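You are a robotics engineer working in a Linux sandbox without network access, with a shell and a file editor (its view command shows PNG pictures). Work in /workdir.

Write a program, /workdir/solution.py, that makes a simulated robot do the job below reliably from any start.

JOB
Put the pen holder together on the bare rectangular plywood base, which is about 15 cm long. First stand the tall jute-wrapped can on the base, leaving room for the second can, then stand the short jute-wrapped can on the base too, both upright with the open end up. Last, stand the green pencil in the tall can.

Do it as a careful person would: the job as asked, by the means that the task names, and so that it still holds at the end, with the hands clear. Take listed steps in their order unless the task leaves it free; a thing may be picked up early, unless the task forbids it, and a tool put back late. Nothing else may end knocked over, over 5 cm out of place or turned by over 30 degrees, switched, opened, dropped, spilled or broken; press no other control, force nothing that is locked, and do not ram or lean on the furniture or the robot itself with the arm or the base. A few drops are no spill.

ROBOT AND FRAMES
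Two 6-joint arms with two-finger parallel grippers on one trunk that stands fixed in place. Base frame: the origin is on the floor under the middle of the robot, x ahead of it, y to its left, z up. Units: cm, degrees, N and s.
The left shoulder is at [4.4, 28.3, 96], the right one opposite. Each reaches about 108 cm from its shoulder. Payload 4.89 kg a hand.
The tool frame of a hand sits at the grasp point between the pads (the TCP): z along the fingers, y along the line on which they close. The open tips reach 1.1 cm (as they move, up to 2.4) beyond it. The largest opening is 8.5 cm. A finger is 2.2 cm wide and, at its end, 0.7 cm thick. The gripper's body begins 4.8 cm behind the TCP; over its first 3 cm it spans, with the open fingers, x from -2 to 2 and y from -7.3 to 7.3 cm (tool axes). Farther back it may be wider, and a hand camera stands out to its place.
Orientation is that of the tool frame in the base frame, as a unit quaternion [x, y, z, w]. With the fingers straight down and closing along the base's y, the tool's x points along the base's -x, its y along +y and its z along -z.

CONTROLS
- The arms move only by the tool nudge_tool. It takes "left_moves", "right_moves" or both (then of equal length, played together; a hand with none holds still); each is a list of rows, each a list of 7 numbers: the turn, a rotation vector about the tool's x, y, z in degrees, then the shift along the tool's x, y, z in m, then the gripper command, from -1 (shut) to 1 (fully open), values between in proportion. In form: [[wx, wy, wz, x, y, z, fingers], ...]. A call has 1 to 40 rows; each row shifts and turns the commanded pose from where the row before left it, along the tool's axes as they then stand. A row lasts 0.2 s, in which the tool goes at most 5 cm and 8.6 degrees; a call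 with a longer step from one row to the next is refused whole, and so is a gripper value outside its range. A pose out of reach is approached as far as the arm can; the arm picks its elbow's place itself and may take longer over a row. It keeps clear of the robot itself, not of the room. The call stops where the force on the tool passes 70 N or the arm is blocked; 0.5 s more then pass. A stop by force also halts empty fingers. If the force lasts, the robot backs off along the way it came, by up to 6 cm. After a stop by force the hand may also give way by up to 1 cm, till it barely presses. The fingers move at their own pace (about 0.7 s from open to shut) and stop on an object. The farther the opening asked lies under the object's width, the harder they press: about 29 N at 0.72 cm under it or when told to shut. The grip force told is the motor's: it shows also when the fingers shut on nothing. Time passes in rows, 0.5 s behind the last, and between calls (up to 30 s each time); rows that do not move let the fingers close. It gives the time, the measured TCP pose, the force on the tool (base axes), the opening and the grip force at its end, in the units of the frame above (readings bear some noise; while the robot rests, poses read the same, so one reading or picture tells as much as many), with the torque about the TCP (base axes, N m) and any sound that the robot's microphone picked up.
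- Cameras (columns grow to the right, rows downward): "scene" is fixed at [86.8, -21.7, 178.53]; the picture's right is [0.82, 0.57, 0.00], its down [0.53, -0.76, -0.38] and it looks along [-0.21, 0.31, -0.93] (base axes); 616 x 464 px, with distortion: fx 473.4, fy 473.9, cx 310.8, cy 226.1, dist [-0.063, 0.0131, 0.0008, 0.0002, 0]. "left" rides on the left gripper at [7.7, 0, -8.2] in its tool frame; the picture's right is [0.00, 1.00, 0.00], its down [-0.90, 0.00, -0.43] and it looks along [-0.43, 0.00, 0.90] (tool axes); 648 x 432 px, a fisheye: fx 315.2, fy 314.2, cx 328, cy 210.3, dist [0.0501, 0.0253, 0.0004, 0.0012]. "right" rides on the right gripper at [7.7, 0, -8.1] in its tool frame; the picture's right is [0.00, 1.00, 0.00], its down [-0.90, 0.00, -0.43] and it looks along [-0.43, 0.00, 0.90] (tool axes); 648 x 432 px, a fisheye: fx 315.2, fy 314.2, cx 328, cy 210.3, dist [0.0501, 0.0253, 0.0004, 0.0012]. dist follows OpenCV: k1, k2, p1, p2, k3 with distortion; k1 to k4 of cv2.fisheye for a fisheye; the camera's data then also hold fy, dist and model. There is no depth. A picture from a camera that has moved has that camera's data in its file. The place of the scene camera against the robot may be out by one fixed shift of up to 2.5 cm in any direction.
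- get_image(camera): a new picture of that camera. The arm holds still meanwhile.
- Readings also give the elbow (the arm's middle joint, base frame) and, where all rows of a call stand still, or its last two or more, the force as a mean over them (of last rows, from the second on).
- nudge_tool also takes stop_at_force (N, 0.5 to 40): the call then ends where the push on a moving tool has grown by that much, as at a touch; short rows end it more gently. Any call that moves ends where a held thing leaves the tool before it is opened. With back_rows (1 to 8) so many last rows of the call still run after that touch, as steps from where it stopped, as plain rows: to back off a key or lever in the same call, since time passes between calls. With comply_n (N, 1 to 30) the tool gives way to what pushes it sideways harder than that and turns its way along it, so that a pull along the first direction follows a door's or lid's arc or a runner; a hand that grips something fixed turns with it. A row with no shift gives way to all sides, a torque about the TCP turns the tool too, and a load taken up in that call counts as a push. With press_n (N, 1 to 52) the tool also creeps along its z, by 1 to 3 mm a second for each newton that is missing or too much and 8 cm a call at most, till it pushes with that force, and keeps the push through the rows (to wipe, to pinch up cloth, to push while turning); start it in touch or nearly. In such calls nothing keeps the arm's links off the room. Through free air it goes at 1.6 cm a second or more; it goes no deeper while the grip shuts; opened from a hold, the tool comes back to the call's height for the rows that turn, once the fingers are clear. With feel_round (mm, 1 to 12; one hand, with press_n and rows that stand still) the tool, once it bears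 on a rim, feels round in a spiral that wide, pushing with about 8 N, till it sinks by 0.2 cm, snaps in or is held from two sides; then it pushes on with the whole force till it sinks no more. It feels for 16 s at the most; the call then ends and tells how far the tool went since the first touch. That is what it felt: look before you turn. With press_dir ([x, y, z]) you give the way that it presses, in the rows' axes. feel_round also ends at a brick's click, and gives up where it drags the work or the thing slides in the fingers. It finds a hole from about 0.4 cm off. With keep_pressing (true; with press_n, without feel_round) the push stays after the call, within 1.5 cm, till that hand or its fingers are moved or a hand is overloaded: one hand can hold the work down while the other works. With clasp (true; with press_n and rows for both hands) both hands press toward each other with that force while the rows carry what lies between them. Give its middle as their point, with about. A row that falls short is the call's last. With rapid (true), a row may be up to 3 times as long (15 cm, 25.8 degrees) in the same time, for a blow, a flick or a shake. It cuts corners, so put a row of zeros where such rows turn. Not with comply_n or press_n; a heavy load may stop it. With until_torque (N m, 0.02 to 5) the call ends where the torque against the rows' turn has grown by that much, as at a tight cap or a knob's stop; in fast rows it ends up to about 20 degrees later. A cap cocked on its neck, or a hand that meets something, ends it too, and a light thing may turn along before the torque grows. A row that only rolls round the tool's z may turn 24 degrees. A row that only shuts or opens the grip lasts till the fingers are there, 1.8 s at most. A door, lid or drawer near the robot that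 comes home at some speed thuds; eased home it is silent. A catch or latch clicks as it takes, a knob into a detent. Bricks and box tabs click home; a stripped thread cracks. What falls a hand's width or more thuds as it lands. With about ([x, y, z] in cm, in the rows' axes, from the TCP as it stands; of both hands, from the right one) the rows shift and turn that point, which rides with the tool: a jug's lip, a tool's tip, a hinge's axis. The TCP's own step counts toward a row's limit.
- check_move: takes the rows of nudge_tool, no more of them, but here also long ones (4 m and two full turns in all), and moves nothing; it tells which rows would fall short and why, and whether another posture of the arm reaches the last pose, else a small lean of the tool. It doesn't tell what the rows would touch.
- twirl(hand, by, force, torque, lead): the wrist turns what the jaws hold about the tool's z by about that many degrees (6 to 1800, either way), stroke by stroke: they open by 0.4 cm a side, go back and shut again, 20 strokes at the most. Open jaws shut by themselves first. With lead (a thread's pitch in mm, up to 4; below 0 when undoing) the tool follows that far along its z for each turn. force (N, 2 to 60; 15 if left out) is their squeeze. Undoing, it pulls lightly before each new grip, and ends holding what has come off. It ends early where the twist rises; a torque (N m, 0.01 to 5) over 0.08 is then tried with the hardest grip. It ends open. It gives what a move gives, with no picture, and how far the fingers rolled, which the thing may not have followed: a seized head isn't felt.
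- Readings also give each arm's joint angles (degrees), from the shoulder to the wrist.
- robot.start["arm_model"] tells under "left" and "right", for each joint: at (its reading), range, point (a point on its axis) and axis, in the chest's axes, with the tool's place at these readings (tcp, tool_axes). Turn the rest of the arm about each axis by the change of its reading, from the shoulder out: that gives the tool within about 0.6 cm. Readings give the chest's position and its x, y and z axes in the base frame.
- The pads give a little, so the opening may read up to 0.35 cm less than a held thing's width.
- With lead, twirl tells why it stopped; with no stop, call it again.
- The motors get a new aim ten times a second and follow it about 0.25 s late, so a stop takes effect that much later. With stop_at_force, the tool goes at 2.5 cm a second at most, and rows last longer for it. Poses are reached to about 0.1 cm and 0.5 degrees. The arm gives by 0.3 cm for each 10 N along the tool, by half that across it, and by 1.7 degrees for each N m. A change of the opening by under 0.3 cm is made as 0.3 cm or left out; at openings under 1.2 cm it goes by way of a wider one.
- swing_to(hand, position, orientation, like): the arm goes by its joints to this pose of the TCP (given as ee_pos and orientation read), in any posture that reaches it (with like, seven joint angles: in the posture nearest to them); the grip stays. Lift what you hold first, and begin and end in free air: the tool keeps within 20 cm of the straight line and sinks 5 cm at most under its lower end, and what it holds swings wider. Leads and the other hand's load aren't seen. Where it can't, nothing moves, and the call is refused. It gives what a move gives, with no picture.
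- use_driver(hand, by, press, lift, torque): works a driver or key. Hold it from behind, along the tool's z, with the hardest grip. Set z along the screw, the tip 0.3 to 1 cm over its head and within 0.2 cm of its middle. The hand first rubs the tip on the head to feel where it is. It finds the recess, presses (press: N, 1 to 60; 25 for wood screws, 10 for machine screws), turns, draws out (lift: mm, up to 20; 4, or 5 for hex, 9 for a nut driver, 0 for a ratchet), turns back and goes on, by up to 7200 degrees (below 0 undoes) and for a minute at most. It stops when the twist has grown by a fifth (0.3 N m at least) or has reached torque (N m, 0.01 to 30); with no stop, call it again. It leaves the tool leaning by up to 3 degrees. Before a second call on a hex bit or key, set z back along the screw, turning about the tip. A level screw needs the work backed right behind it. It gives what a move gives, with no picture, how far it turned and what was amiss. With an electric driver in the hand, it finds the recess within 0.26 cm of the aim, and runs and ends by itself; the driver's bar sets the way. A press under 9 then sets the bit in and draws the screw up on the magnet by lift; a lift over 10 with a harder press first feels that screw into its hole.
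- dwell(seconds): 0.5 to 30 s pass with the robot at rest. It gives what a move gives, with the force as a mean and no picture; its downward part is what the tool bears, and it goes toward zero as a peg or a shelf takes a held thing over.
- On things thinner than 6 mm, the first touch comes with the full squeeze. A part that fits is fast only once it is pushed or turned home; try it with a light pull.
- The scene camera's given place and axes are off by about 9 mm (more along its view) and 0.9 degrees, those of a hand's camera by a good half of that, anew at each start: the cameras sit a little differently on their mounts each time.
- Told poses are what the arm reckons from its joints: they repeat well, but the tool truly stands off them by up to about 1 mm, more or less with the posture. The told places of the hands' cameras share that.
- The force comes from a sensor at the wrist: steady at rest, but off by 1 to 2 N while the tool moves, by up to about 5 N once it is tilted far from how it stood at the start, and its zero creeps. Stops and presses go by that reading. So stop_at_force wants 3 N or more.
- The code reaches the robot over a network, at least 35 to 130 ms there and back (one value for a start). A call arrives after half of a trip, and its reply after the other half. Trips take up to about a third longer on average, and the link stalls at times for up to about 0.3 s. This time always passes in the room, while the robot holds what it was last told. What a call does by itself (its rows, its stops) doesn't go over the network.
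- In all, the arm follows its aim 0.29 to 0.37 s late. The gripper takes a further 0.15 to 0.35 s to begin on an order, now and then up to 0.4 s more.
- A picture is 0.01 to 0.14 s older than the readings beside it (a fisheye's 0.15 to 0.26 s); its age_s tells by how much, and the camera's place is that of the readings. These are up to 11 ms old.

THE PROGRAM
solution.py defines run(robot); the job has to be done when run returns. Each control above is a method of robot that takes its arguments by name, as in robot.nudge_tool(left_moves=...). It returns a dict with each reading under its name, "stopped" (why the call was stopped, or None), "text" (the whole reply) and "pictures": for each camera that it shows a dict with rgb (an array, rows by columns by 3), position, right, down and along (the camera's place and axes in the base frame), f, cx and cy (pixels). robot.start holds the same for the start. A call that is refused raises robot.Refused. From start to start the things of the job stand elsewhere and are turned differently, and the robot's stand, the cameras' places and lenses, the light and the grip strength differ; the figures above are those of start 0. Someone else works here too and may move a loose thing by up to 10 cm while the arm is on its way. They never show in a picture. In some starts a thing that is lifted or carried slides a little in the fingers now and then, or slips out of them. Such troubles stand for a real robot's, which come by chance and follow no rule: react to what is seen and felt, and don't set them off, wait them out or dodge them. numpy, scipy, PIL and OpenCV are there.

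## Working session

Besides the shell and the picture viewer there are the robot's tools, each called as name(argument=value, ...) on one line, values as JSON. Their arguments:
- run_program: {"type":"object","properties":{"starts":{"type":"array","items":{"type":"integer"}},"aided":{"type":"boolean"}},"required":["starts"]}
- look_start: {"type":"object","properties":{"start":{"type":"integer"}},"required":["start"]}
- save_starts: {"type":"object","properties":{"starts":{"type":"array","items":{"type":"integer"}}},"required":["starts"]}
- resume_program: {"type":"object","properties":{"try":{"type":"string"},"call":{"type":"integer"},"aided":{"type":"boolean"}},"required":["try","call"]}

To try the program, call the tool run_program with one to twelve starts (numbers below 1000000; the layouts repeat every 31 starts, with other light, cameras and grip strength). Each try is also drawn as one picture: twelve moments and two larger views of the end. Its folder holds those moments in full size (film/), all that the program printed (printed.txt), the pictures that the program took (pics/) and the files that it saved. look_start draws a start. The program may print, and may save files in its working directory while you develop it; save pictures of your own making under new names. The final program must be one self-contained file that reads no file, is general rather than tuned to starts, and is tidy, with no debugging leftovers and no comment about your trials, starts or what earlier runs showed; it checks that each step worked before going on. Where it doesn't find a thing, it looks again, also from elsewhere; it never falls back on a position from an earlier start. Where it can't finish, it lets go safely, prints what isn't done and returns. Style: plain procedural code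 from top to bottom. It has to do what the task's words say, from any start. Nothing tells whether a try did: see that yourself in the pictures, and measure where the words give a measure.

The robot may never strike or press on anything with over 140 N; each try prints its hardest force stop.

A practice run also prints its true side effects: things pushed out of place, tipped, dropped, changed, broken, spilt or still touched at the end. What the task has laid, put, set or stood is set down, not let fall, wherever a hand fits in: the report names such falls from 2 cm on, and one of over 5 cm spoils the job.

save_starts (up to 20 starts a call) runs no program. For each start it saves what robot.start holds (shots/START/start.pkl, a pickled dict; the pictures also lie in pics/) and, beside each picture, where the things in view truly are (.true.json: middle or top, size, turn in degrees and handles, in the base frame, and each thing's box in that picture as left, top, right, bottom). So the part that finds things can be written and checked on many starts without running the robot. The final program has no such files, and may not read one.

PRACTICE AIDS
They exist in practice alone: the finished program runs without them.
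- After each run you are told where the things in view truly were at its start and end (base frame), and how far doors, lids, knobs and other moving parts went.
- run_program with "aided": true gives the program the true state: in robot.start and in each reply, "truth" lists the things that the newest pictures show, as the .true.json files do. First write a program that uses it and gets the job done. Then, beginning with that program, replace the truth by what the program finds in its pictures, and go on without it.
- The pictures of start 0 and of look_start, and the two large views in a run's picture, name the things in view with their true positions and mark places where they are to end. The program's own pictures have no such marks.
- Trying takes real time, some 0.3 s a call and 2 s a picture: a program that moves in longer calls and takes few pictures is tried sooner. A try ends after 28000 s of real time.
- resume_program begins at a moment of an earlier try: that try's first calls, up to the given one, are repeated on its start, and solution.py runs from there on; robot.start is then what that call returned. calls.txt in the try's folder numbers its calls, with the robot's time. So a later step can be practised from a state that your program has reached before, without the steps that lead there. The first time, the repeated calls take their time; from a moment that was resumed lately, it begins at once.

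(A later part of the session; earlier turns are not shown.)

```bash
cd /workdir/runs; ls 003_start1; cat 003_start1/printed.txt | cut -c1-190 | grep -v survey; for s in 0 2 9 14 16; do echo == $s; grep -E 'touch (T|F)|STOP|sound|no route|lost|cpu|travel<pick' 003_start$s/printed.txt | cut -c1-170; done
```

```text
calls.txt
film
film.png
log.pkl
pics
printed.txt
solution.py
plan tall can 0.0 [ 98.7    2.4   87.05 322.5   35.     0.     5.     0.  ] [ 83.25  -0.26  87.7  315.    35.     0.     5.     0.  ] None
  #22 t=31.0 move<travel<pick: TRUE button ([99.5, -31.2, 78.2], -90.0, 0) [78.0, 78.4] in left [11.27 26.35 28.48] open 8.53
  #22 t=31.0 move<travel<pick: TRUE button ([97.2, -33.8, 78.2], -43.0, 0) [78.0, 78.4] in left [11.06 29.81 28.32] open 8.53
  #22 t=31.0 move<travel<pick: TRUE button ([100.2, -35.4, 78.2], 4.0, 0) [78.0, 78.4] in left [13.81 29.27 30.25] open 8.53
  #23 t=32.1 look<pick: TRUE button ([99.5, -31.2, 78.2], -90.0, 0) [78.0, 78.4] in left [11.26 26.43 28.47] open 8.53
  #23 t=32.1 look<pick: TRUE button ([97.2, -33.8, 78.2], -43.0, 0) [78.0, 78.4] in left [11.06 29.89 28.31] open 8.53
  #23 t=32.1 look<pick: TRUE button ([100.2, -35.4, 78.2], 4.0, 0) [78.0, 78.4] in left [13.8  29.35 30.24] open 8.53
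  #24 t=32.1 look<pick: TRUE button ([99.5, -31.2, 78.2], -90.0, 0) [78.0, 78.4] in left [11.26 26.43 28.47] open 8.53
  #24 t=32.1 look<pick: TRUE button ([97.2, -33.8, 78.2], -43.0, 0) [78.0, 78.4] in left [11.06 29.89 28.31] open 8.53
  #24 t=32.1 look<pick: TRUE button ([100.2, -35.4, 78.2], 4.0, 0) [78.0, 78.4] in left [13.8  29.35 30.24] open 8.53
  #25 t=34.2 move<pick: TRUE button ([99.5, -31.2, 78.2], -90.0, 0) [78.0, 78.4] in left [11.88 26.17 19.41] open 8.53
  #25 t=34.2 move<pick: TRUE button ([97.2, -33.8, 78.2], -43.0, 0) [78.0, 78.4] in left [11.65 29.63 19.27] open 8.53
  #25 t=34.2 move<pick: TRUE button ([100.2, -35.4, 78.2], 4.0, 0) [78.0, 78.4] in left [14.39 29.1  21.21] open 8.53
  #26 t=36.1 set_fingers<pick: TRUE tall can ([98.7, 2.3, 83.9], -135.0, 0) [78.0, 89.7] in left [-1.82 -0.01  2.59] open 5.64
  #26 t=36.1 set_fingers<pick: TRUE button ([99.5, -31.2, 78.2], -90.0, 0) [78.0, 78.4] in left [12.   26.05 19.48] open 5.64
  #26 t=36.1 set_fingers<pick: TRUE button ([97.2, -33.8, 78.2], -43.0, 0) [78.0, 78.4] in left [11.79 29.52 19.35] open 5.64
  #26 t=36.1 set_fingers<pick: TRUE button ([100.2, -35.4, 78.2], 4.0, 0) [78.0, 78.4] in left [14.53 28.96 21.29] open 5.64
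opening 5.64 [0.7, -0.3, -0.2]
  #27 t=37.5 move<pick: TRUE tall can ([98.7, 2.3, 86.3], -135.0, 0) [80.5, 92.2] in left [-1.84  0.03  2.64] open 5.64
  #27 t=37.5 move<pick: TRUE button ([99.5, -31.2, 78.2], -90.0, 0) [78.0, 78.4] in left [10.59 26.05 21.54] open 5.64
  #27 t=37.5 move<pick: TRUE button ([97.2, -33.8, 78.2], -43.0, 0) [78.0, 78.4] in left [10.39 29.51 21.41] open 5.64
  #27 t=37.5 move<pick: TRUE button ([100.2, -35.4, 78.2], 4.0, 0) [78.0, 78.4] in left [13.12 28.95 23.35] open 5.64
  #28 t=38.6 look<put_down: TRUE button ([99.5, -31.2, 78.2], -90.0, 0) [78.0, 78.4] in left [10.57 26.04 21.54] open 5.64
  #28 t=38.6 look<put_down: TRUE button ([97.2, -33.8, 78.2], -43.0, 0) [78.0, 78.4] in left [10.36 29.51 21.42] open 5.64
  #28 t=38.6 look<put_down: TRUE button ([100.2, -35.4, 78.2], 4.0, 0) [78.0, 78.4] in left [13.1  28.95 23.36] open 5.64
  #29 t=38.6 look<put_down: TRUE button ([99.5, -31.2, 78.2], -90.0, 0) [78.0, 78.4] in left [10.57 26.04 21.54] open 5.64
  #29 t=38.6 look<put_down: TRUE button ([97.2, -33.8, 78.2], -43.0, 0) [78.0, 78.4] in left [10.36 29.51 21.42] open 5.64
  #29 t=38.6 look<put_down: TRUE button ([100.2, -35.4, 78.2], 4.0, 0) [78.0, 78.4] in left [13.1  28.95 23.36] open 5.64
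  #30 t=38.6 look<put_down: TRUE button ([99.5, -31.2, 78.2], -90.0, 0) [78.0, 78.4] in left [10.57 26.04 21.54] open 5.64
  #30 t=38.6 look<put_down: TRUE button ([97.2, -33.8, 78.2], -43.0, 0) [78.0, 78.4] in left [10.36 29.51 21.42] open 5.64
  #30 t=38.6 look<put_down: TRUE button ([100.2, -35.4, 78.2], 4.0, 0) [78.0, 78.4] in left [13.1  28.95 23.36] open 5.64
  #31 t=41.3 move<travel<put_down: TRUE tall can ([83.2, -0.4, 86.3], -143.0, 1) [80.4, 92.2] in left [-1.9   0.08  2.63] open 5.64
  #31 t=41.3 move<travel<put_down: TRUE button ([99.5, -31.2, 78.2], -90.0, 0) [78.0, 78.4] in left [20.81 10.34 28.3 ] open 5.64
  #31 t=41.3 move<travel<put_down: TRUE button ([97.2, -33.8, 78.2], -43.0, 0) [78.0, 78.4] in left [20.99 13.81 28.41] open 5.64
  #31 t=41.3 move<travel<put_down: TRUE button ([100.2, -35.4, 78.2], 4.0, 0) [78.0, 78.4] in left [23.66 12.82 30.28] open 5.64
  #31 t=41.3 move<travel<put_down: TRUE button ([97.8, -38.5, 78.2], 51.0, 0) [78.0, 78.4] in left [24.07 16.7  30.55] open 5.64
  #32 t=42.4 look<put_down: TRUE tall can ([83.3, -0.4, 86.3], -143.0, 1) [80.4, 92.2] in left [-1.83  0.03  2.65] open 5.64
  #32 t=42.4 look<put_down: TRUE button ([99.5, -31.2, 78.2], -90.0, 0) [78.0, 78.4] in left [20.86 10.35 28.25] open 5.64
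  #32 t=42.4 look<put_down: TRUE button ([97.2, -33.8, 78.2], -43.0, 0) [78.0, 78.4] in left [21.04 13.81 28.37] open 5.64
  #32 t=42.4 look<put_down: TRUE button ([100.2, -35.4, 78.2], 4.0, 0) [78.0, 78.4] in left [23.71 12.82 30.23] open 5.64
  #32 t=42.4 look<put_down: TRUE button ([97.8, -38.5, 78.2], 51.0, 0) [78.0, 78.4] in left [24.13 16.71 30.5 ] open 5.64
  #33 t=42.4 look<put_down: TRUE button ([99.5, -31.2, 78.2], -90.0, 0) [78.0, 78.4] in left [20.86 10.35 28.25] open 5.64
  #33 t=42.4 look<put_down: TRUE button ([97.2, -33.8, 78.2], -43.0, 0) [78.0, 78.4] in left [21.04 13.81 28.37] open 5.64
  #33 t=42.4 look<put_down: TRUE button ([100.2, -35.4, 78.2], 4.0, 0) [78.0, 78.4] in left [23.71 12.82 30.23] open 5.64
  #33 t=42.4 look<put_down: TRUE button ([97.8, -38.5, 78.2], 51.0, 0) [78.0, 78.4] in left [24.13 16.71 30.5 ] open 5.64
  #34 t=42.4 look<put_down: TRUE button ([99.5, -31.2, 78.2], -90.0, 0) [78.0, 78.4] in left [20.86 10.35 28.25] open 5.64
  #34 t=42.4 look<put_down: TRUE button ([97.2, -33.8, 78.2], -43.0, 0) [78.0, 78.4] in left [21.04 13.81 28.37] open 5.64
  #34 t=42.4 look<put_down: TRUE button ([100.2, -35.4, 78.2], 4.0, 0) [78.0, 78.4] in left [23.71 12.82 30.23] open 5.64
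  #34 t=42.4 look<put_down: TRUE button ([97.8, -38.5, 78.2], 51.0, 0) [78.0, 78.4] in left [24.13 16.71 30.5 ] open 5.64
  #35 t=44.0 move<travel<put_down: TRUE tall can ([83.3, -0.3, 86.3], -143.0, 1) [80.4, 92.2] in left [-1.84  0.03  2.63] open 5.64
  #35 t=44.0 move<travel<put_down: TRUE button ([99.5, -31.2, 78.2], -90.0, 0) [78.0, 78.4] in left [20.91 10.43 28.27] open 5.64
  #35 t=44.0 move<travel<put_down: TRUE button ([97.2, -33.8, 78.2], -43.0, 0) [78.0, 78.4] in left [21.09 13.89 28.39] open 5.64
  #35 t=44.0 move<travel<put_down: TRUE button ([100.2, -35.4, 78.2], 4.0, 0) [78.0, 78.4] in left [23.76 12.9  30.24] open 5.64
  #35 t=44.0 move<travel<put_down: TRUE button ([97.8, -38.5, 78.2], 51.0, 0) [78.0, 78.4] in left [24.18 16.79 30.52] open 5.64
  #36 t=45.5 move<put_down: TRUE tall can ([83.3, -0.3, 85.2], -143.0, 0) [79.4, 91.1] in left [-1.85  0.02  2.65] open 5.64
  #36 t=45.5 move<put_down: TRUE button ([99.5, -31.2, 78.2], -90.0, 0) [78.0, 78.4] in left [21.36 10.36 27.56] open 5.64
  #36 t=45.5 move<put_down: TRUE button ([97.2, -33.8, 78.2], -43.0, 0) [78.0, 78.4] in left [21.53 13.82 27.69] open 5.64
  #36 t=45.5 move<put_down: TRUE button ([100.2, -35.4, 78.2], 4.0, 0) [78.0, 78.4] in left [24.19 12.83 29.56] open 5.64
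  #36 t=45.5 move<put_down: TRUE button ([97.8, -38.5, 78.2], 51.0, 0) [78.0, 78.4] in left [24.6  16.72 29.86] open 5.64
  #37 t=48.1 move<lower_to_touch<put_down: TRUE tall can ([83.2, -0.3, 84.5], -143.0, 0) [78.6, 90.3] in left [-1.85  0.05  2.58] open 5.64
  #37 t=48.1 move<lower_to_touch<put_down: TRUE button ([99.5, -31.2, 78.2], -90.0, 0) [78.0, 78.4] in left [21.83 10.31 26.96] open 5.64
  #37 t=48.1 move<lower_to_touch<put_down: TRUE button ([97.2, -33.8, 78.2], -43.0, 0) [78.0, 78.4] in left [22.   13.78 27.09] open 5.64
  #37 t=48.1 move<lower_to_touch<put_down: TRUE button ([100.2, -35.4, 78.2], 4.0, 0) [78.0, 78.4] in left [24.66 12.78 28.96] open 5.64
  #37 t=48.1 move<lower_to_touch<put_down: TRUE button ([97.8, -38.5, 78.2], 51.0, 0) [78.0, 78.4] in left [25.06 16.67 29.26] open 5.64
touch True [-0.03  0.03 -0.05 -0.07  0.1 ] [0.7, -0.1, 0.4]
  #38 t=49.8 set_fingers<put_down: TRUE tall can ([83.2, -0.3, 84.4], -143.0, 0) [78.6, 90.3] in left [-1.9   0.05  2.66] open 7.36
  #38 t=49.8 set_fingers<put_down: TRUE button ([99.5, -31.2, 78.2], -90.0, 0) [78.0, 78.4] in left [21.83 10.31 26.96] open 7.36
  #38 t=49.8 set_fingers<put_down: TRUE button ([97.2, -33.8, 78.2], -43.0, 0) [78.0, 78.4] in left [22.   13.78 27.09] open 7.36
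  #38 t=49.8 set_fingers<put_down: TRUE button ([100.2, -35.4, 78.2], 4.0, 0) [78.0, 78.4] in left [24.66 12.78 28.96] open 7.36
  #38 t=49.8 set_fingers<put_down: TRUE button ([97.8, -38.5, 78.2], 51.0, 0) [78.0, 78.4] in left [25.06 16.67 29.26] open 7.36
  #39 t=51.8 move<put_down: TRUE button ([99.5, -31.2, 78.2], -90.0, 0) [78.0, 78.4] in left [20.99 10.48 36.06] open 7.36
  #39 t=51.8 move<put_down: TRUE button ([97.2, -33.8, 78.2], -43.0, 0) [78.0, 78.4] in left [21.17 13.95 36.16] open 7.36
  #40 t=53.5 set_fingers<put_down: TRUE button ([99.5, -31.2, 78.2], -90.0, 0) [78.0, 78.4] in left [20.98 10.47 36.06] open 8.53
  #40 t=53.5 set_fingers<put_down: TRUE button ([97.2, -33.8, 78.2], -43.0, 0) [78.0, 78.4] in left [21.16 13.94 36.17] open 8.53
  #41 t=54.6 look<put_down: TRUE button ([99.5, -31.2, 78.2], -90.0, 0) [78.0, 78.4] in left [20.98 10.48 36.06] open 8.53
  #41 t=54.6 look<put_down: TRUE button ([97.2, -33.8, 78.2], -43.0, 0) [78.0, 78.4] in left [21.16 13.95 36.16] open 8.53
  #42 t=54.6 look<put_down: TRUE button ([99.5, -31.2, 78.2], -90.0, 0) [78.0, 78.4] in left [20.98 10.48 36.06] open 8.53
  #42 t=54.6 look<put_down: TRUE button ([97.2, -33.8, 78.2], -43.0, 0) [78.0, 78.4] in left [21.16 13.95 36.16] open 8.53
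plan short can 0.1 [ 80.1 -26.   82.4 292.5  35.    0.    5.    0. ] [ 84.75   6.26  83.   270.    35.     0.     5.     0.  ] None
  #43 t=57.4 move<travel<pick: TRUE button ([99.5, -31.2, 78.2], -90.0, 0) [78.0, 78.4] in left [  6.54 -15.99  19.76] open 8.53
  #43 t=57.4 move<travel<pick: TRUE button ([97.8, -38.5, 78.2], 51.0, 0) [78.0, 78.4] in left [ 11.51 -11.63  23.29] open 8.53
  #43 t=57.4 move<travel<pick: TRUE button ([100.2, -35.4, 78.2], 4.0, 0) [78.0, 78.4] in left [  9.92 -15.03  22.16] open 8.53
  #43 t=57.4 move<travel<pick: TRUE button ([96.9, -42.2, 78.2], 98.0, 0) [78.0, 78.4] in left [14.02 -9.39 25.07] open 8.53
  #44 t=58.4 look<pick: TRUE button ([97.2, -33.8, 78.2], -43.0, 0) [78.0, 78.4] in left [  7.8  -12.86  20.66] open 8.53
  #44 t=58.4 look<pick: TRUE button ([99.5, -31.2, 78.2], -90.0, 0) [78.0, 78.4] in left [  6.56 -15.97  19.77] open 8.53
  #44 t=58.4 look<pick: TRUE button ([97.8, -38.5, 78.2], 51.0, 0) [78.0, 78.4] in left [ 11.54 -11.62  23.3 ] open 8.53
  #44 t=58.4 look<pick: TRUE button ([100.2, -35.4, 78.2], 4.0, 0) [78.0, 78.4] in left [  9.94 -15.02  22.17] open 8.53
  #44 t=58.4 look<pick: TRUE button ([96.9, -42.2, 78.2], 98.0, 0) [78.0, 78.4] in left [14.05 -9.38 25.08] open 8.53
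  #45 t=58.4 look<pick: TRUE button ([97.2, -33.8, 78.2], -43.0, 0) [78.0, 78.4] in left [  7.8  -12.86  20.66] open 8.53
  #45 t=58.4 look<pick: TRUE button ([99.5, -31.2, 78.2], -90.0, 0) [78.0, 78.4] in left [  6.56 -15.97  19.77] open 8.53
  #45 t=58.4 look<pick: TRUE button ([97.8, -38.5, 78.2], 51.0, 0) [78.0, 78.4] in left [ 11.54 -11.62  23.3 ] open 8.53
  #45 t=58.4 look<pick: TRUE button ([100.2, -35.4, 78.2], 4.0, 0) [78.0, 78.4] in left [  9.94 -15.02  22.17] open 8.53
  #45 t=58.4 look<pick: TRUE button ([96.9, -42.2, 78.2], 98.0, 0) [78.0, 78.4] in left [14.05 -9.38 25.08] open 8.53
  #46 t=60.6 move<pick: TRUE button ([97.2, -33.8, 78.2], -43.0, 0) [78.0, 78.4] in left [  9.11 -12.71  11.26] open 8.53
  #46 t=60.6 move<pick: TRUE button ([99.5, -31.2, 78.2], -90.0, 0) [78.0, 78.4] in left [  7.89 -15.84  10.38] open 8.53
  #46 t=60.6 move<pick: TRUE button ([97.8, -38.5, 78.2], 51.0, 0) [78.0, 78.4] in left [ 12.85 -11.44  13.87] open 8.53
  #46 t=60.6 move<pick: TRUE button ([100.2, -35.4, 78.2], 4.0, 0) [78.0, 78.4] in left [ 11.28 -14.86  12.75] open 8.53
  #46 t=60.6 move<pick: TRUE button ([96.9, -42.2, 78.2], 98.0, 0) [78.0, 78.4] in left [15.36 -9.18 15.63] open 8.53
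  #47 t=62.5 set_fingers<pick: TRUE button ([97.2, -33.8, 78.2], -43.0, 0) [78.0, 78.4] in left [  9.09 -12.7   11.3 ] open 5.6
  #47 t=62.5 set_fingers<pick: TRUE button ([99.5, -31.2, 78.2], -90.0, 0) [78.0, 78.4] in left [  7.87 -15.83  10.43] open 5.6
  #47 t=62.5 set_fingers<pick: TRUE button ([97.8, -38.5, 78.2], 51.0, 0) [78.0, 78.4] in left [ 12.84 -11.43  13.91] open 5.6
  #47 t=62.5 set_fingers<pick: TRUE button ([100.2, -35.4, 78.2], 4.0, 0) [78.0, 78.4] in left [ 11.26 -14.84  12.8 ] open 5.6
  #47 t=62.5 set_fingers<pick: TRUE button ([96.9, -42.2, 78.2], 98.0, 0) [78.0, 78.4] in left [15.34 -9.16 15.66] open 5.6
opening 5.6 [-0.9, 0.5, 0.4]
  #48 t=63.9 move<pick: TRUE short can ([80.1, -26.0, 84.0], 89.0, 0) [80.5, 87.5] in left [-0.45  0.01  0.74] open 5.6
  #48 t=63.9 move<pick: TRUE button ([97.2, -33.8, 78.2], -43.0, 0) [78.0, 78.4] in left [  7.66 -12.68  13.39] open 5.6
  #48 t=63.9 move<pick: TRUE button ([99.5, -31.2, 78.2], -90.0, 0) [78.0, 78.4] in left [  6.42 -15.82  12.54] open 5.6
  #48 t=63.9 move<pick: TRUE button ([97.8, -38.5, 78.2], 51.0, 0) [78.0, 78.4] in left [ 11.42 -11.41  15.97] open 5.6
  #48 t=63.9 move<pick: TRUE button ([100.2, -35.4, 78.2], 4.0, 0) [78.0, 78.4] in left [  9.83 -14.82  14.89] open 5.6
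  #48 t=63.9 move<pick: TRUE button ([96.9, -42.2, 78.2], 98.0, 0) [78.0, 78.4] in left [13.94 -9.14 17.7 ] open 5.6
  #49 t=65.0 look<put_down: TRUE button ([97.2, -33.8, 78.2], -43.0, 0) [78.0, 78.4] in left [  7.66 -12.67  13.39] open 5.6
  #49 t=65.0 look<put_down: TRUE button ([99.5, -31.2, 78.2], -90.0, 0) [78.0, 78.4] in left [  6.42 -15.8   12.55] open 5.6
  #49 t=65.0 look<put_down: TRUE button ([97.8, -38.5, 78.2], 51.0, 0) [78.0, 78.4] in left [ 11.42 -11.39  15.97] open 5.6
  #49 t=65.0 look<put_down: TRUE button ([100.2, -35.4, 78.2], 4.0, 0) [78.0, 78.4] in left [  9.84 -14.81  14.89] open 5.6
  #49 t=65.0 look<put_down: TRUE button ([96.9, -42.2, 78.2], 98.0, 0) [78.0, 78.4] in left [13.95 -9.12 17.7 ] open 5.6
  #50 t=65.0 look<put_down: TRUE button ([97.2, -33.8, 78.2], -43.0, 0) [78.0, 78.4] in left [  7.66 -12.67  13.39] open 5.6
  #50 t=65.0 look<put_down: TRUE button ([99.5, -31.2, 78.2], -90.0, 0) [78.0, 78.4] in left [  6.42 -15.8   12.55] open 5.6
  #50 t=65.0 look<put_down: TRUE button ([97.8, -38.5, 78.2], 51.0, 0) [78.0, 78.4] in left [ 11.42 -11.39  15.97] open 5.6
  #50 t=65.0 look<put_down: TRUE button ([100.2, -35.4, 78.2], 4.0, 0) [78.0, 78.4] in left [  9.84 -14.81  14.89] open 5.6
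  #50 t=65.0 look<put_down: TRUE button ([96.9, -42.2, 78.2], 98.0, 0) [78.0, 78.4] in left [13.95 -9.12 17.7 ] open 5.6
  #51 t=65.0 look<put_down: TRUE button ([97.2, -33.8, 78.2], -43.0, 0) [78.0, 78.4] in left [  7.66 -12.67  13.39] open 5.6
  #51 t=65.0 look<put_down: TRUE button ([99.5, -31.2, 78.2], -90.0, 0) [78.0, 78.4] in left [  6.42 -15.8   12.55] open 5.6
< truncated lines 131-252 >
...ft [-16.4  -25.62  11.48] open 3.04
  #81 t=113.9 move<lower_to_touch<pick: TRUE button ([97.2, -33.8, 78.2], -43.0, 0) [78.0, 78.4] in left [-17.75 -17.27  11.  ] open 3.04
  #81 t=113.9 move<lower_to_touch<pick: TRUE button ([99.5, -31.2, 78.2], -90.0, 0) [78.0, 78.4] in left [-19.98 -14.83  12.05] open 3.04
  #81 t=113.9 move<lower_to_touch<pick: TRUE button ([100.2, -35.4, 78.2], 4.0, 0) [78.0, 78.4] in left [-20.36 -19.07  12.23] open 3.04
  #81 t=113.9 move<lower_to_touch<pick: TRUE button ([97.8, -38.5, 78.2], 51.0, 0) [78.0, 78.4] in left [-18.   -22.    11.12] open 3.04
  #81 t=113.9 move<lower_to_touch<pick: TRUE button ([96.9, -42.2, 78.2], 98.0, 0) [78.0, 78.4] in left [-16.96 -25.63  10.64] open 3.04
touch True [-0.06  0.01 -0.17 -0.13 -0.21] [1.8, -0.9, 0.4]
  #82 t=114.8 move<pick: TRUE button ([97.2, -33.8, 78.2], -43.0, 0) [78.0, 78.4] in left [-17.65 -17.26  11.19] open 3.04
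  #82 t=114.8 move<pick: TRUE button ([99.5, -31.2, 78.2], -90.0, 0) [78.0, 78.4] in left [-19.88 -14.82  12.24] open 3.04
  #82 t=114.8 move<pick: TRUE button ([100.2, -35.4, 78.2], 4.0, 0) [78.0, 78.4] in left [-20.26 -19.05  12.42] open 3.04
  #82 t=114.8 move<pick: TRUE button ([97.8, -38.5, 78.2], 51.0, 0) [78.0, 78.4] in left [-17.9  -21.99  11.32] open 3.04
  #82 t=114.8 move<pick: TRUE button ([96.9, -42.2, 78.2], 98.0, 0) [78.0, 78.4] in left [-16.86 -25.62  10.83] open 3.04
  #83 t=116.7 set_fingers<pick: TRUE pencil ([80.8, -17.7, 78.4], -177.0, 95) [78.0, 78.8] in left [-3.94 -0.09  4.47] open 0.68
  #83 t=116.7 set_fingers<pick: TRUE button ([97.2, -33.8, 78.2], -43.0, 0) [78.0, 78.4] in left [-17.73 -17.27  11.02] open 0.68
  #83 t=116.7 set_fingers<pick: TRUE button ([99.5, -31.2, 78.2], -90.0, 0) [78.0, 78.4] in left [-19.98 -14.83  12.05] open 0.68
  #83 t=116.7 set_fingers<pick: TRUE button ([100.2, -35.4, 78.2], 4.0, 0) [78.0, 78.4] in left [-20.35 -19.07  12.22] open 0.68
  #83 t=116.7 set_fingers<pick: TRUE button ([97.8, -38.5, 78.2], 51.0, 0) [78.0, 78.4] in left [-17.99 -22.    11.13] open 0.68
  #83 t=116.7 set_fingers<pick: TRUE button ([96.9, -42.2, 78.2], 98.0, 0) [78.0, 78.4] in left [-16.95 -25.63  10.64] open 0.68
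opening 0.68 [2.1, -0.8, -0.5]
  #84 t=118.1 move<pick: TRUE pencil ([80.8, -17.7, 80.9], -177.0, 95) [80.5, 81.4] in left [-3.97 -0.1   4.48] open 0.68
  #84 t=118.1 move<pick: TRUE button ([97.2, -33.8, 78.2], -43.0, 0) [78.0, 78.4] in left [-16.72 -17.28  13.3 ] open 0.68
  #84 t=118.1 move<pick: TRUE button ([99.5, -31.2, 78.2], -90.0, 0) [78.0, 78.4] in left [-18.97 -14.84  14.34] open 0.68
  #84 t=118.1 move<pick: TRUE button ([100.2, -35.4, 78.2], 4.0, 0) [78.0, 78.4] in left [-19.34 -19.08  14.51] open 0.68
  #84 t=118.1 move<pick: TRUE button ([97.8, -38.5, 78.2], 51.0, 0) [78.0, 78.4] in left [-16.98 -22.01  13.41] open 0.68
  #84 t=118.1 move<pick: TRUE button ([96.9, -42.2, 78.2], 98.0, 0) [78.0, 78.4] in left [-15.94 -25.64  12.93] open 0.68
  #85 t=119.2 look<put_down: TRUE button ([97.2, -33.8, 78.2], -43.0, 0) [78.0, 78.4] in left [-16.73 -17.28  13.28] open 0.68
  #85 t=119.2 look<put_down: TRUE button ([99.5, -31.2, 78.2], -90.0, 0) [78.0, 78.4] in left [-18.97 -14.84  14.32] open 0.68
  #85 t=119.2 look<put_down: TRUE button ([100.2, -35.4, 78.2], 4.0, 0) [78.0, 78.4] in left [-19.35 -19.08  14.49] open 0.68
  #85 t=119.2 look<put_down: TRUE button ([97.8, -38.5, 78.2], 51.0, 0) [78.0, 78.4] in left [-16.99 -22.01  13.4 ] open 0.68
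  #85 t=119.2 look<put_down: TRUE button ([96.9, -42.2, 78.2], 98.0, 0) [78.0, 78.4] in left [-15.95 -25.64  12.91] open 0.68
  #86 t=119.2 look<put_down: TRUE button ([97.2, -33.8, 78.2], -43.0, 0) [78.0, 78.4] in left [-16.73 -17.28  13.28] open 0.68
  #86 t=119.2 look<put_down: TRUE button ([99.5, -31.2, 78.2], -90.0, 0) [78.0, 78.4] in left [-18.97 -14.84  14.32] open 0.68
  #86 t=119.2 look<put_down: TRUE button ([100.2, -35.4, 78.2], 4.0, 0) [78.0, 78.4] in left [-19.35 -19.08  14.49] open 0.68
  #86 t=119.2 look<put_down: TRUE button ([97.8, -38.5, 78.2], 51.0, 0) [78.0, 78.4] in left [-16.99 -22.01  13.4 ] open 0.68
  #86 t=119.2 look<put_down: TRUE button ([96.9, -42.2, 78.2], 98.0, 0) [78.0, 78.4] in left [-15.95 -25.64  12.91] open 0.68
  #87 t=119.2 look<put_down: TRUE button ([97.2, -33.8, 78.2], -43.0, 0) [78.0, 78.4] in left [-16.73 -17.28  13.28] open 0.68
  #87 t=119.2 look<put_down: TRUE button ([99.5, -31.2, 78.2], -90.0, 0) [78.0, 78.4] in left [-18.97 -14.84  14.32] open 0.68
  #87 t=119.2 look<put_down: TRUE button ([100.2, -35.4, 78.2], 4.0, 0) [78.0, 78.4] in left [-19.35 -19.08  14.49] open 0.68
  #87 t=119.2 look<put_down: TRUE button ([97.8, -38.5, 78.2], 51.0, 0) [78.0, 78.4] in left [-16.99 -22.01  13.4 ] open 0.68
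  #87 t=119.2 look<put_down: TRUE button ([96.9, -42.2, 78.2], 98.0, 0) [78.0, 78.4] in left [-15.95 -25.64  12.91] open 0.68
  #88 t=126.3 move<travel<put_down: TRUE pencil ([83.1, -0.2, 100.5], -132.0, 89) [91.9, 109.1] in left [-4.01 -0.05  4.4 ] open 0.68
  #89 t=127.4 look<put_down: TRUE pencil ([83.1, -0.2, 100.5], -131.0, 89) [91.9, 109.1] in left [-4.   -0.05  4.41] open 0.68
  #92 t=129.1 move<travel<put_down: TRUE pencil ([83.2, -0.3, 100.6], -131.0, 89) [92.0, 109.2] in left [-4.01  0.    4.46] open 0.68
  #93 t=131.9 move<put_down: TRUE pencil ([83.2, -0.3, 88.2], -165.0, 89) [79.6, 96.8] in left [-4.02 -0.09  4.44] open 0.68
  #93 t=131.9 move<put_down: TRUE button ([99.5, -31.2, 78.2], -90.0, 0) [78.0, 78.4] in left [ 1.22  5.74 39.92] open 0.68
  #93 t=131.9 move<put_down: TRUE button ([97.2, -33.8, 78.2], -43.0, 0) [78.0, 78.4] in left [ 1.49  9.15 40.53] open 0.68
  #93 t=131.9 move<put_down: TRUE button ([100.2, -35.4, 78.2], 4.0, 0) [78.0, 78.4] in left [ 2.79  7.74 43.34] open 0.68
  #94 t=133.1 move<lower_to_touch<put_down: TRUE pencil ([83.2, -0.3, 88.2], -146.0, 90) [79.6, 96.8] in left [-4.05 -0.05  4.39] open 0.68
  #94 t=133.1 move<lower_to_touch<put_down: TRUE button ([99.5, -31.2, 78.2], -90.0, 0) [78.0, 78.4] in left [ 1.15  5.67 39.9 ] open 0.68
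  #94 t=133.1 move<lower_to_touch<put_down: TRUE button ([97.2, -33.8, 78.2], -43.0, 0) [78.0, 78.4] in left [ 1.43  9.07 40.52] open 0.68
  #94 t=133.1 move<lower_to_touch<put_down: TRUE button ([100.2, -35.4, 78.2], 4.0, 0) [78.0, 78.4] in left [ 2.71  7.65 43.33] open 0.68
touch True [ 0.02 -0.07  0.9  -0.23  0.46] [-0.5, 0.1, 1.2]
  #95 t=134.8 set_fingers<put_down: TRUE pencil ([83.2, -1.9, 88.1], -92.0, 84) [79.6, 96.7] in left [-3.61  0.91  5.6 ] open 2.4
  #95 t=134.8 set_fingers<put_down: TRUE button ([99.5, -31.2, 78.2], -90.0, 0) [78.0, 78.4] in left [ 1.15  5.66 39.91] open 2.4
  #95 t=134.8 set_fingers<put_down: TRUE button ([97.2, -33.8, 78.2], -43.0, 0) [78.0, 78.4] in left [ 1.43  9.07 40.52] open 2.4
  #95 t=134.8 set_fingers<put_down: TRUE button ([100.2, -35.4, 78.2], 4.0, 0) [78.0, 78.4] in left [ 2.71  7.65 43.33] open 2.4
cpu 1.6
                                                                                                                                                                                              
== 0
touch True [0.06 0.   1.73 0.22 0.24] [-0.6, -0.9, 2.6]
  #44 t=68.8 move<travel<pick: TRUE button ([104.5, -26.2, 78.2], -90.0, 0) [78.0, 78.4] in left [ 5.92 18.9  19.08] open 8.51
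  #44 t=68.8 move<travel<pick: TRUE button ([102.2, -28.8, 78.2], -43.0, 0) [78.0, 78.4] in left [ 4.03 21.49 17.75] open 8.51
  #44 t=68.8 move<travel<pick: TRUE button ([105.2, -30.4, 78.2], 4.0, 0) [78.0, 78.4] in left [ 6.47 23.11 19.47] open 8.51
  #44 t=68.8 move<travel<pick: TRUE button ([102.8, -33.5, 78.2], 51.0, 0) [78.0, 78.4] in left [ 4.49 26.19 18.08] open 8.51
  #44 t=68.8 move<travel<pick: TRUE button ([101.9, -37.2, 78.2], 98.0, 0) [78.0, 78.4] in left [ 3.74 29.88 17.54] open 8.51
touch True [-0.08 -0.03 -0.02 -0.17 -0.13] [-0.6, -0.4, 2.9]
touch True [ 0.   -0.03 -0.17  0.06  0.03] [1.6, -0.3, 0.6]
touch True [-0.1  -0.03  0.84 -0.21  0.46] [-1.6, -1.2, 3.7]
cpu 1.4
== 2
touch True [-0.02 -0.05 -0.05 -0.25 -0.08] [-0.6, 1.7, 2.0]
  #44 t=67.5 move<travel<pick: TRUE button ([92.2, -28.8, 78.2], -43.0, 0) [78.0, 78.4] in right [-13.61  24.33   3.38] open 8.51
  #44 t=67.5 move<travel<pick: TRUE button ([94.5, -26.2, 78.2], -90.0, 0) [78.0, 78.4] in right [-11.3   25.88   5.46] open 8.51
  #44 t=67.5 move<travel<pick: TRUE button ([92.8, -33.5, 78.2], 51.0, 0) [78.0, 78.4] in right [-16.87  26.13   0.45] open 8.51
  #44 t=67.5 move<travel<pick: TRUE button ([95.2, -30.4, 78.2], 4.0, 0) [78.0, 78.4] in right [-14.18  27.65   2.87] open 8.51
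  #44 t=67.5 move<travel<pick: TRUE button ([91.9, -37.2, 78.2], 98.0, 0) [78.0, 78.4] in right [-19.71  26.21  -2.09] open 8.51
touch True [-0.02  0.01  0.02 -0.15  0.22] [0.6, -0.2, 1.8]
touch True [ 0.07  0.03 -0.14  0.1   0.21] [-0.5, -0.2, 1.1]
  #78 t=120.5 move<travel<pick: TRUE button ([94.5, -26.2, 78.2], -90.0, 0) [78.0, 78.4] in left [ 25.29 -26.69   0.29] open 8.51
  #78 t=120.5 move<travel<pick: TRUE button ([92.2, -28.8, 78.2], -43.0, 0) [78.0, 78.4] in left [ 27.86 -24.7   -0.92] open 8.51
  #78 t=120.5 move<travel<pick: TRUE button ([95.2, -30.4, 78.2], 4.0, 0) [78.0, 78.4] in left [ 28.99 -27.86  -1.46] open 8.51
  #78 t=120.5 move<travel<pick: TRUE button ([92.8, -33.5, 78.2], 51.0, 0) [78.0, 78.4] in left [ 32.02 -25.82  -2.89] open 8.51
  #78 t=120.5 move<travel<pick: TRUE button ([91.9, -37.2, 78.2], 98.0, 0) [78.0, 78.4] in left [ 35.43 -25.34  -4.5 ] open 8.51
touch True [ 0.04 -0.02 -0.15  0.17 -0.01] [0.2, 0.0, 0.2]
touch True [-0.01  0.17  0.83  0.07  0.2 ] [-0.9, 2.4, 2.4]
cpu 1.7
== 9
touch True [ 0.    0.01  0.47  0.32 -0.21] [0.8, 0.2, 2.6]
  #43 t=67.1 move<travel<pick: TRUE button ([99.5, -26.2, 78.2], -90.0, 0) [78.0, 78.4] in left [-35.85  13.68  13.51] open 8.51
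  #43 t=67.1 move<travel<pick: TRUE button ([97.2, -28.8, 78.2], -43.0, 0) [78.0, 78.4] in left [-37.53  10.65  13.51] open 8.51
  #43 t=67.1 move<travel<pick: TRUE button ([100.2, -30.4, 78.2], 4.0, 0) [78.0, 78.4] in left [-40.04  12.94  13.5 ] open 8.51
  #44 t=72.6 move<travel<pick: TRUE button ([97.2, -28.8, 78.2], -43.0, 0) [78.0, 78.4] in left [ 3.64  8.57 19.21] open 8.51
  #44 t=72.6 move<travel<pick: TRUE button ([99.5, -26.2, 78.2], -90.0, 0) [78.0, 78.4] in left [ 5.08  5.69 20.5 ] open 8.51
  #44 t=72.6 move<travel<pick: TRUE button ([100.2, -30.4, 78.2], 4.0, 0) [78.0, 78.4] in left [ 6.02  9.76 21.33] open 8.51
  #44 t=72.6 move<travel<pick: TRUE button ([97.8, -33.5, 78.2], 51.0, 0) [78.0, 78.4] in left [ 4.56 13.15 20.02] open 8.51
  #44 t=72.6 move<travel<pick: TRUE button ([96.9, -37.2, 78.2], 98.0, 0) [78.0, 78.4] in left [ 4.27 16.94 19.75] open 8.51
touch True [-0.03 -0.02  0.06 -0.12  0.09] [0.1, 0.0, 2.0]
  #65 t=107.0 move<travel<pick: TRUE button ([99.5, -26.2, 78.2], -90.0, 0) [78.0, 78.4] in left [ 31.22 -30.49   5.57] open 8.47
  #65 t=107.0 move<travel<pick: TRUE button ([97.2, -28.8, 78.2], -43.0, 0) [78.0, 78.4] in left [ 33.94 -28.41   5.03] open 8.47
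  #66 t=109.3 move<travel<pick: TRUE button ([99.5, -26.2, 78.2], -90.0, 0) [78.0, 78.4] in left [34.86 -7.57  0.59] open 8.47
  #66 t=109.3 move<travel<pick: TRUE button ([97.2, -28.8, 78.2], -43.0, 0) [78.0, 78.4] in left [35.96 -4.3   0.23] open 8.47
  #66 t=109.3 move<travel<pick: TRUE button ([100.2, -30.4, 78.2], 4.0, 0) [78.0, 78.4] in left [38.68 -6.13 -0.65] open 8.47
  #66 t=109.3 move<travel<pick: TRUE button ([97.8, -33.5, 78.2], 51.0, 0) [78.0, 78.4] in left [40.14 -2.53 -1.13] open 8.47
  #66 t=109.3 move<travel<pick: TRUE button ([96.9, -37.2, 78.2], 98.0, 0) [78.0, 78.4] in left [42.79  0.06 -1.99] open 8.47
touch True [ 0.02  0.03 -0.14  0.04 -0.  ] [0.1, -0.2, 0.7]
touch True [ 0.    0.02  0.86 -0.05  0.4 ] [0.6, 0.0, 3.5]
cpu 1.3
== 14
touch True [ 0.01 -0.01 -0.02  0.14  0.33] [1.5, -2.1, 2.6]
  #44 t=68.3 move<travel<pick: TRUE button ([97.2, -28.8, 78.2], -43.0, 0) [78.0, 78.4] in right [-15.02  12.72   4.6 ] open 8.53
  #44 t=68.3 move<travel<pick: TRUE button ([100.2, -30.4, 78.2], 4.0, 0) [78.0, 78.4] in right [-13.56  15.62   5.62] open 8.53
  #44 t=68.3 move<travel<pick: TRUE button ([97.8, -33.5, 78.2], 51.0, 0) [78.0, 78.4] in right [-16.55  17.08   3.55] open 8.53
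  #44 t=68.3 move<travel<pick: TRUE button ([96.9, -37.2, 78.2], 98.0, 0) [78.0, 78.4] in right [-18.72  19.82   2.04] open 8.53
touch True [-0.02 -0.04  0.02 -0.25  0.02] [-0.4, 0.7, 0.6]
  #68 t=102.8 move<travel<pick: TRUE button ([97.2, -28.8, 78.2], -43.0, 0) [78.0, 78.4] in left [13.66 -5.72 24.51] open 8.53
  #68 t=102.8 move<travel<pick: TRUE button ([99.5, -26.2, 78.2], -90.0, 0) [78.0, 78.4] in left [13.13 -9.13 24.14] open 8.53
  #68 t=102.8 move<travel<pick: TRUE button ([100.2, -30.4, 78.2], 4.0, 0) [78.0, 78.4] in left [16.2  -7.12 26.29] open 8.53
  #68 t=102.8 move<travel<pick: TRUE button ([97.8, -33.5, 78.2], 51.0, 0) [78.0, 78.4] in left [17.01 -3.32 26.86] open 8.53
  #68 t=102.8 move<travel<pick: TRUE button ([96.9, -37.2, 78.2], 98.0, 0) [78.0, 78.4] in left [18.95 -0.35 28.23] open 8.53
touch True [-0.02 -0.03  0.    0.36  0.02] [1.9, -2.0, 2.8]
touch True [ 0.01  0.01 -0.14 -0.15 -0.29] [1.9, -2.1, 1.5]
touch True [-0.05 -0.08  0.86  0.27  0.04] [-2.4, 2.2, 2.3]
cpu 2.2
== 16
touch True [-0.01  0.08 -0.06 -0.03 -0.02] [1.0, -0.5, 0.1]
  #44 t=75.8 move<travel<pick: TRUE button ([102.2, -28.8, 78.2], -43.0, 0) [78.0, 78.4] in left [  4.2  -41.32  12.79] open 8.47
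  #44 t=75.8 move<travel<pick: TRUE button ([104.5, -26.2, 78.2], -90.0, 0) [78.0, 78.4] in left [  1.01 -42.69  12.78] open 8.47
  #45 t=79.5 move<travel<pick: TRUE button ([102.2, -28.8, 78.2], -43.0, 0) [78.0, 78.4] in left [  1.5  -25.35  17.34] open 8.47
  #45 t=79.5 move<travel<pick: TRUE button ([101.9, -37.2, 78.2], 98.0, 0) [78.0, 78.4] in left [  6.78 -20.9   22.12] open 8.47
  #45 t=79.5 move<travel<pick: TRUE button ([102.8, -33.5, 78.2], 51.0, 0) [78.0, 78.4] in left [  4.74 -23.52  20.27] open 8.47
  #45 t=79.5 move<travel<pick: TRUE button ([104.5, -26.2, 78.2], -90.0, 0) [78.0, 78.4] in left [  0.68 -28.64  16.6 ] open 8.47
  #45 t=79.5 move<travel<pick: TRUE button ([105.2, -30.4, 78.2], 4.0, 0) [78.0, 78.4] in left [  3.63 -27.15  19.27] open 8.47
touch True [-0.04 -0.04  0.33 -0.39  0.16] [1.6, -0.2, 0.8]
  #67 t=117.6 move<travel<pick: TRUE button ([102.2, -28.8, 78.2], -43.0, 0) [78.0, 78.4] in right [ -9.79 -16.94  16.96] open 8.51
  #67 t=117.6 move<travel<pick: TRUE button ([102.8, -33.5, 78.2], 51.0, 0) [78.0, 78.4] in right [ -7.41 -20.88  15.84] open 8.51
  #67 t=117.6 move<travel<pick: TRUE button ([101.9, -37.2, 78.2], 98.0, 0) [78.0, 78.4] in right [ -4.6  -23.08  14.52] open 8.51
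  #67 t=117.6 move<travel<pick: TRUE button ([104.5, -26.2, 78.2], -90.0, 0) [78.0, 78.4] in right [-12.91 -16.49  18.43] open 8.51
  #67 t=117.6 move<travel<pick: TRUE button ([105.2, -30.4, 78.2], 4.0, 0) [78.0, 78.4] in right [-10.89 -20.11  17.48] open 8.51
touch True [-0.01 -0.04 -0.16  0.03 -0.05] [-0.6, 0.5, 1.3]
touch True [ 0.06  0.05  0.84 -0.21  0.13] [-1.1, -0.1, 3.4]
cpu 1.4
```

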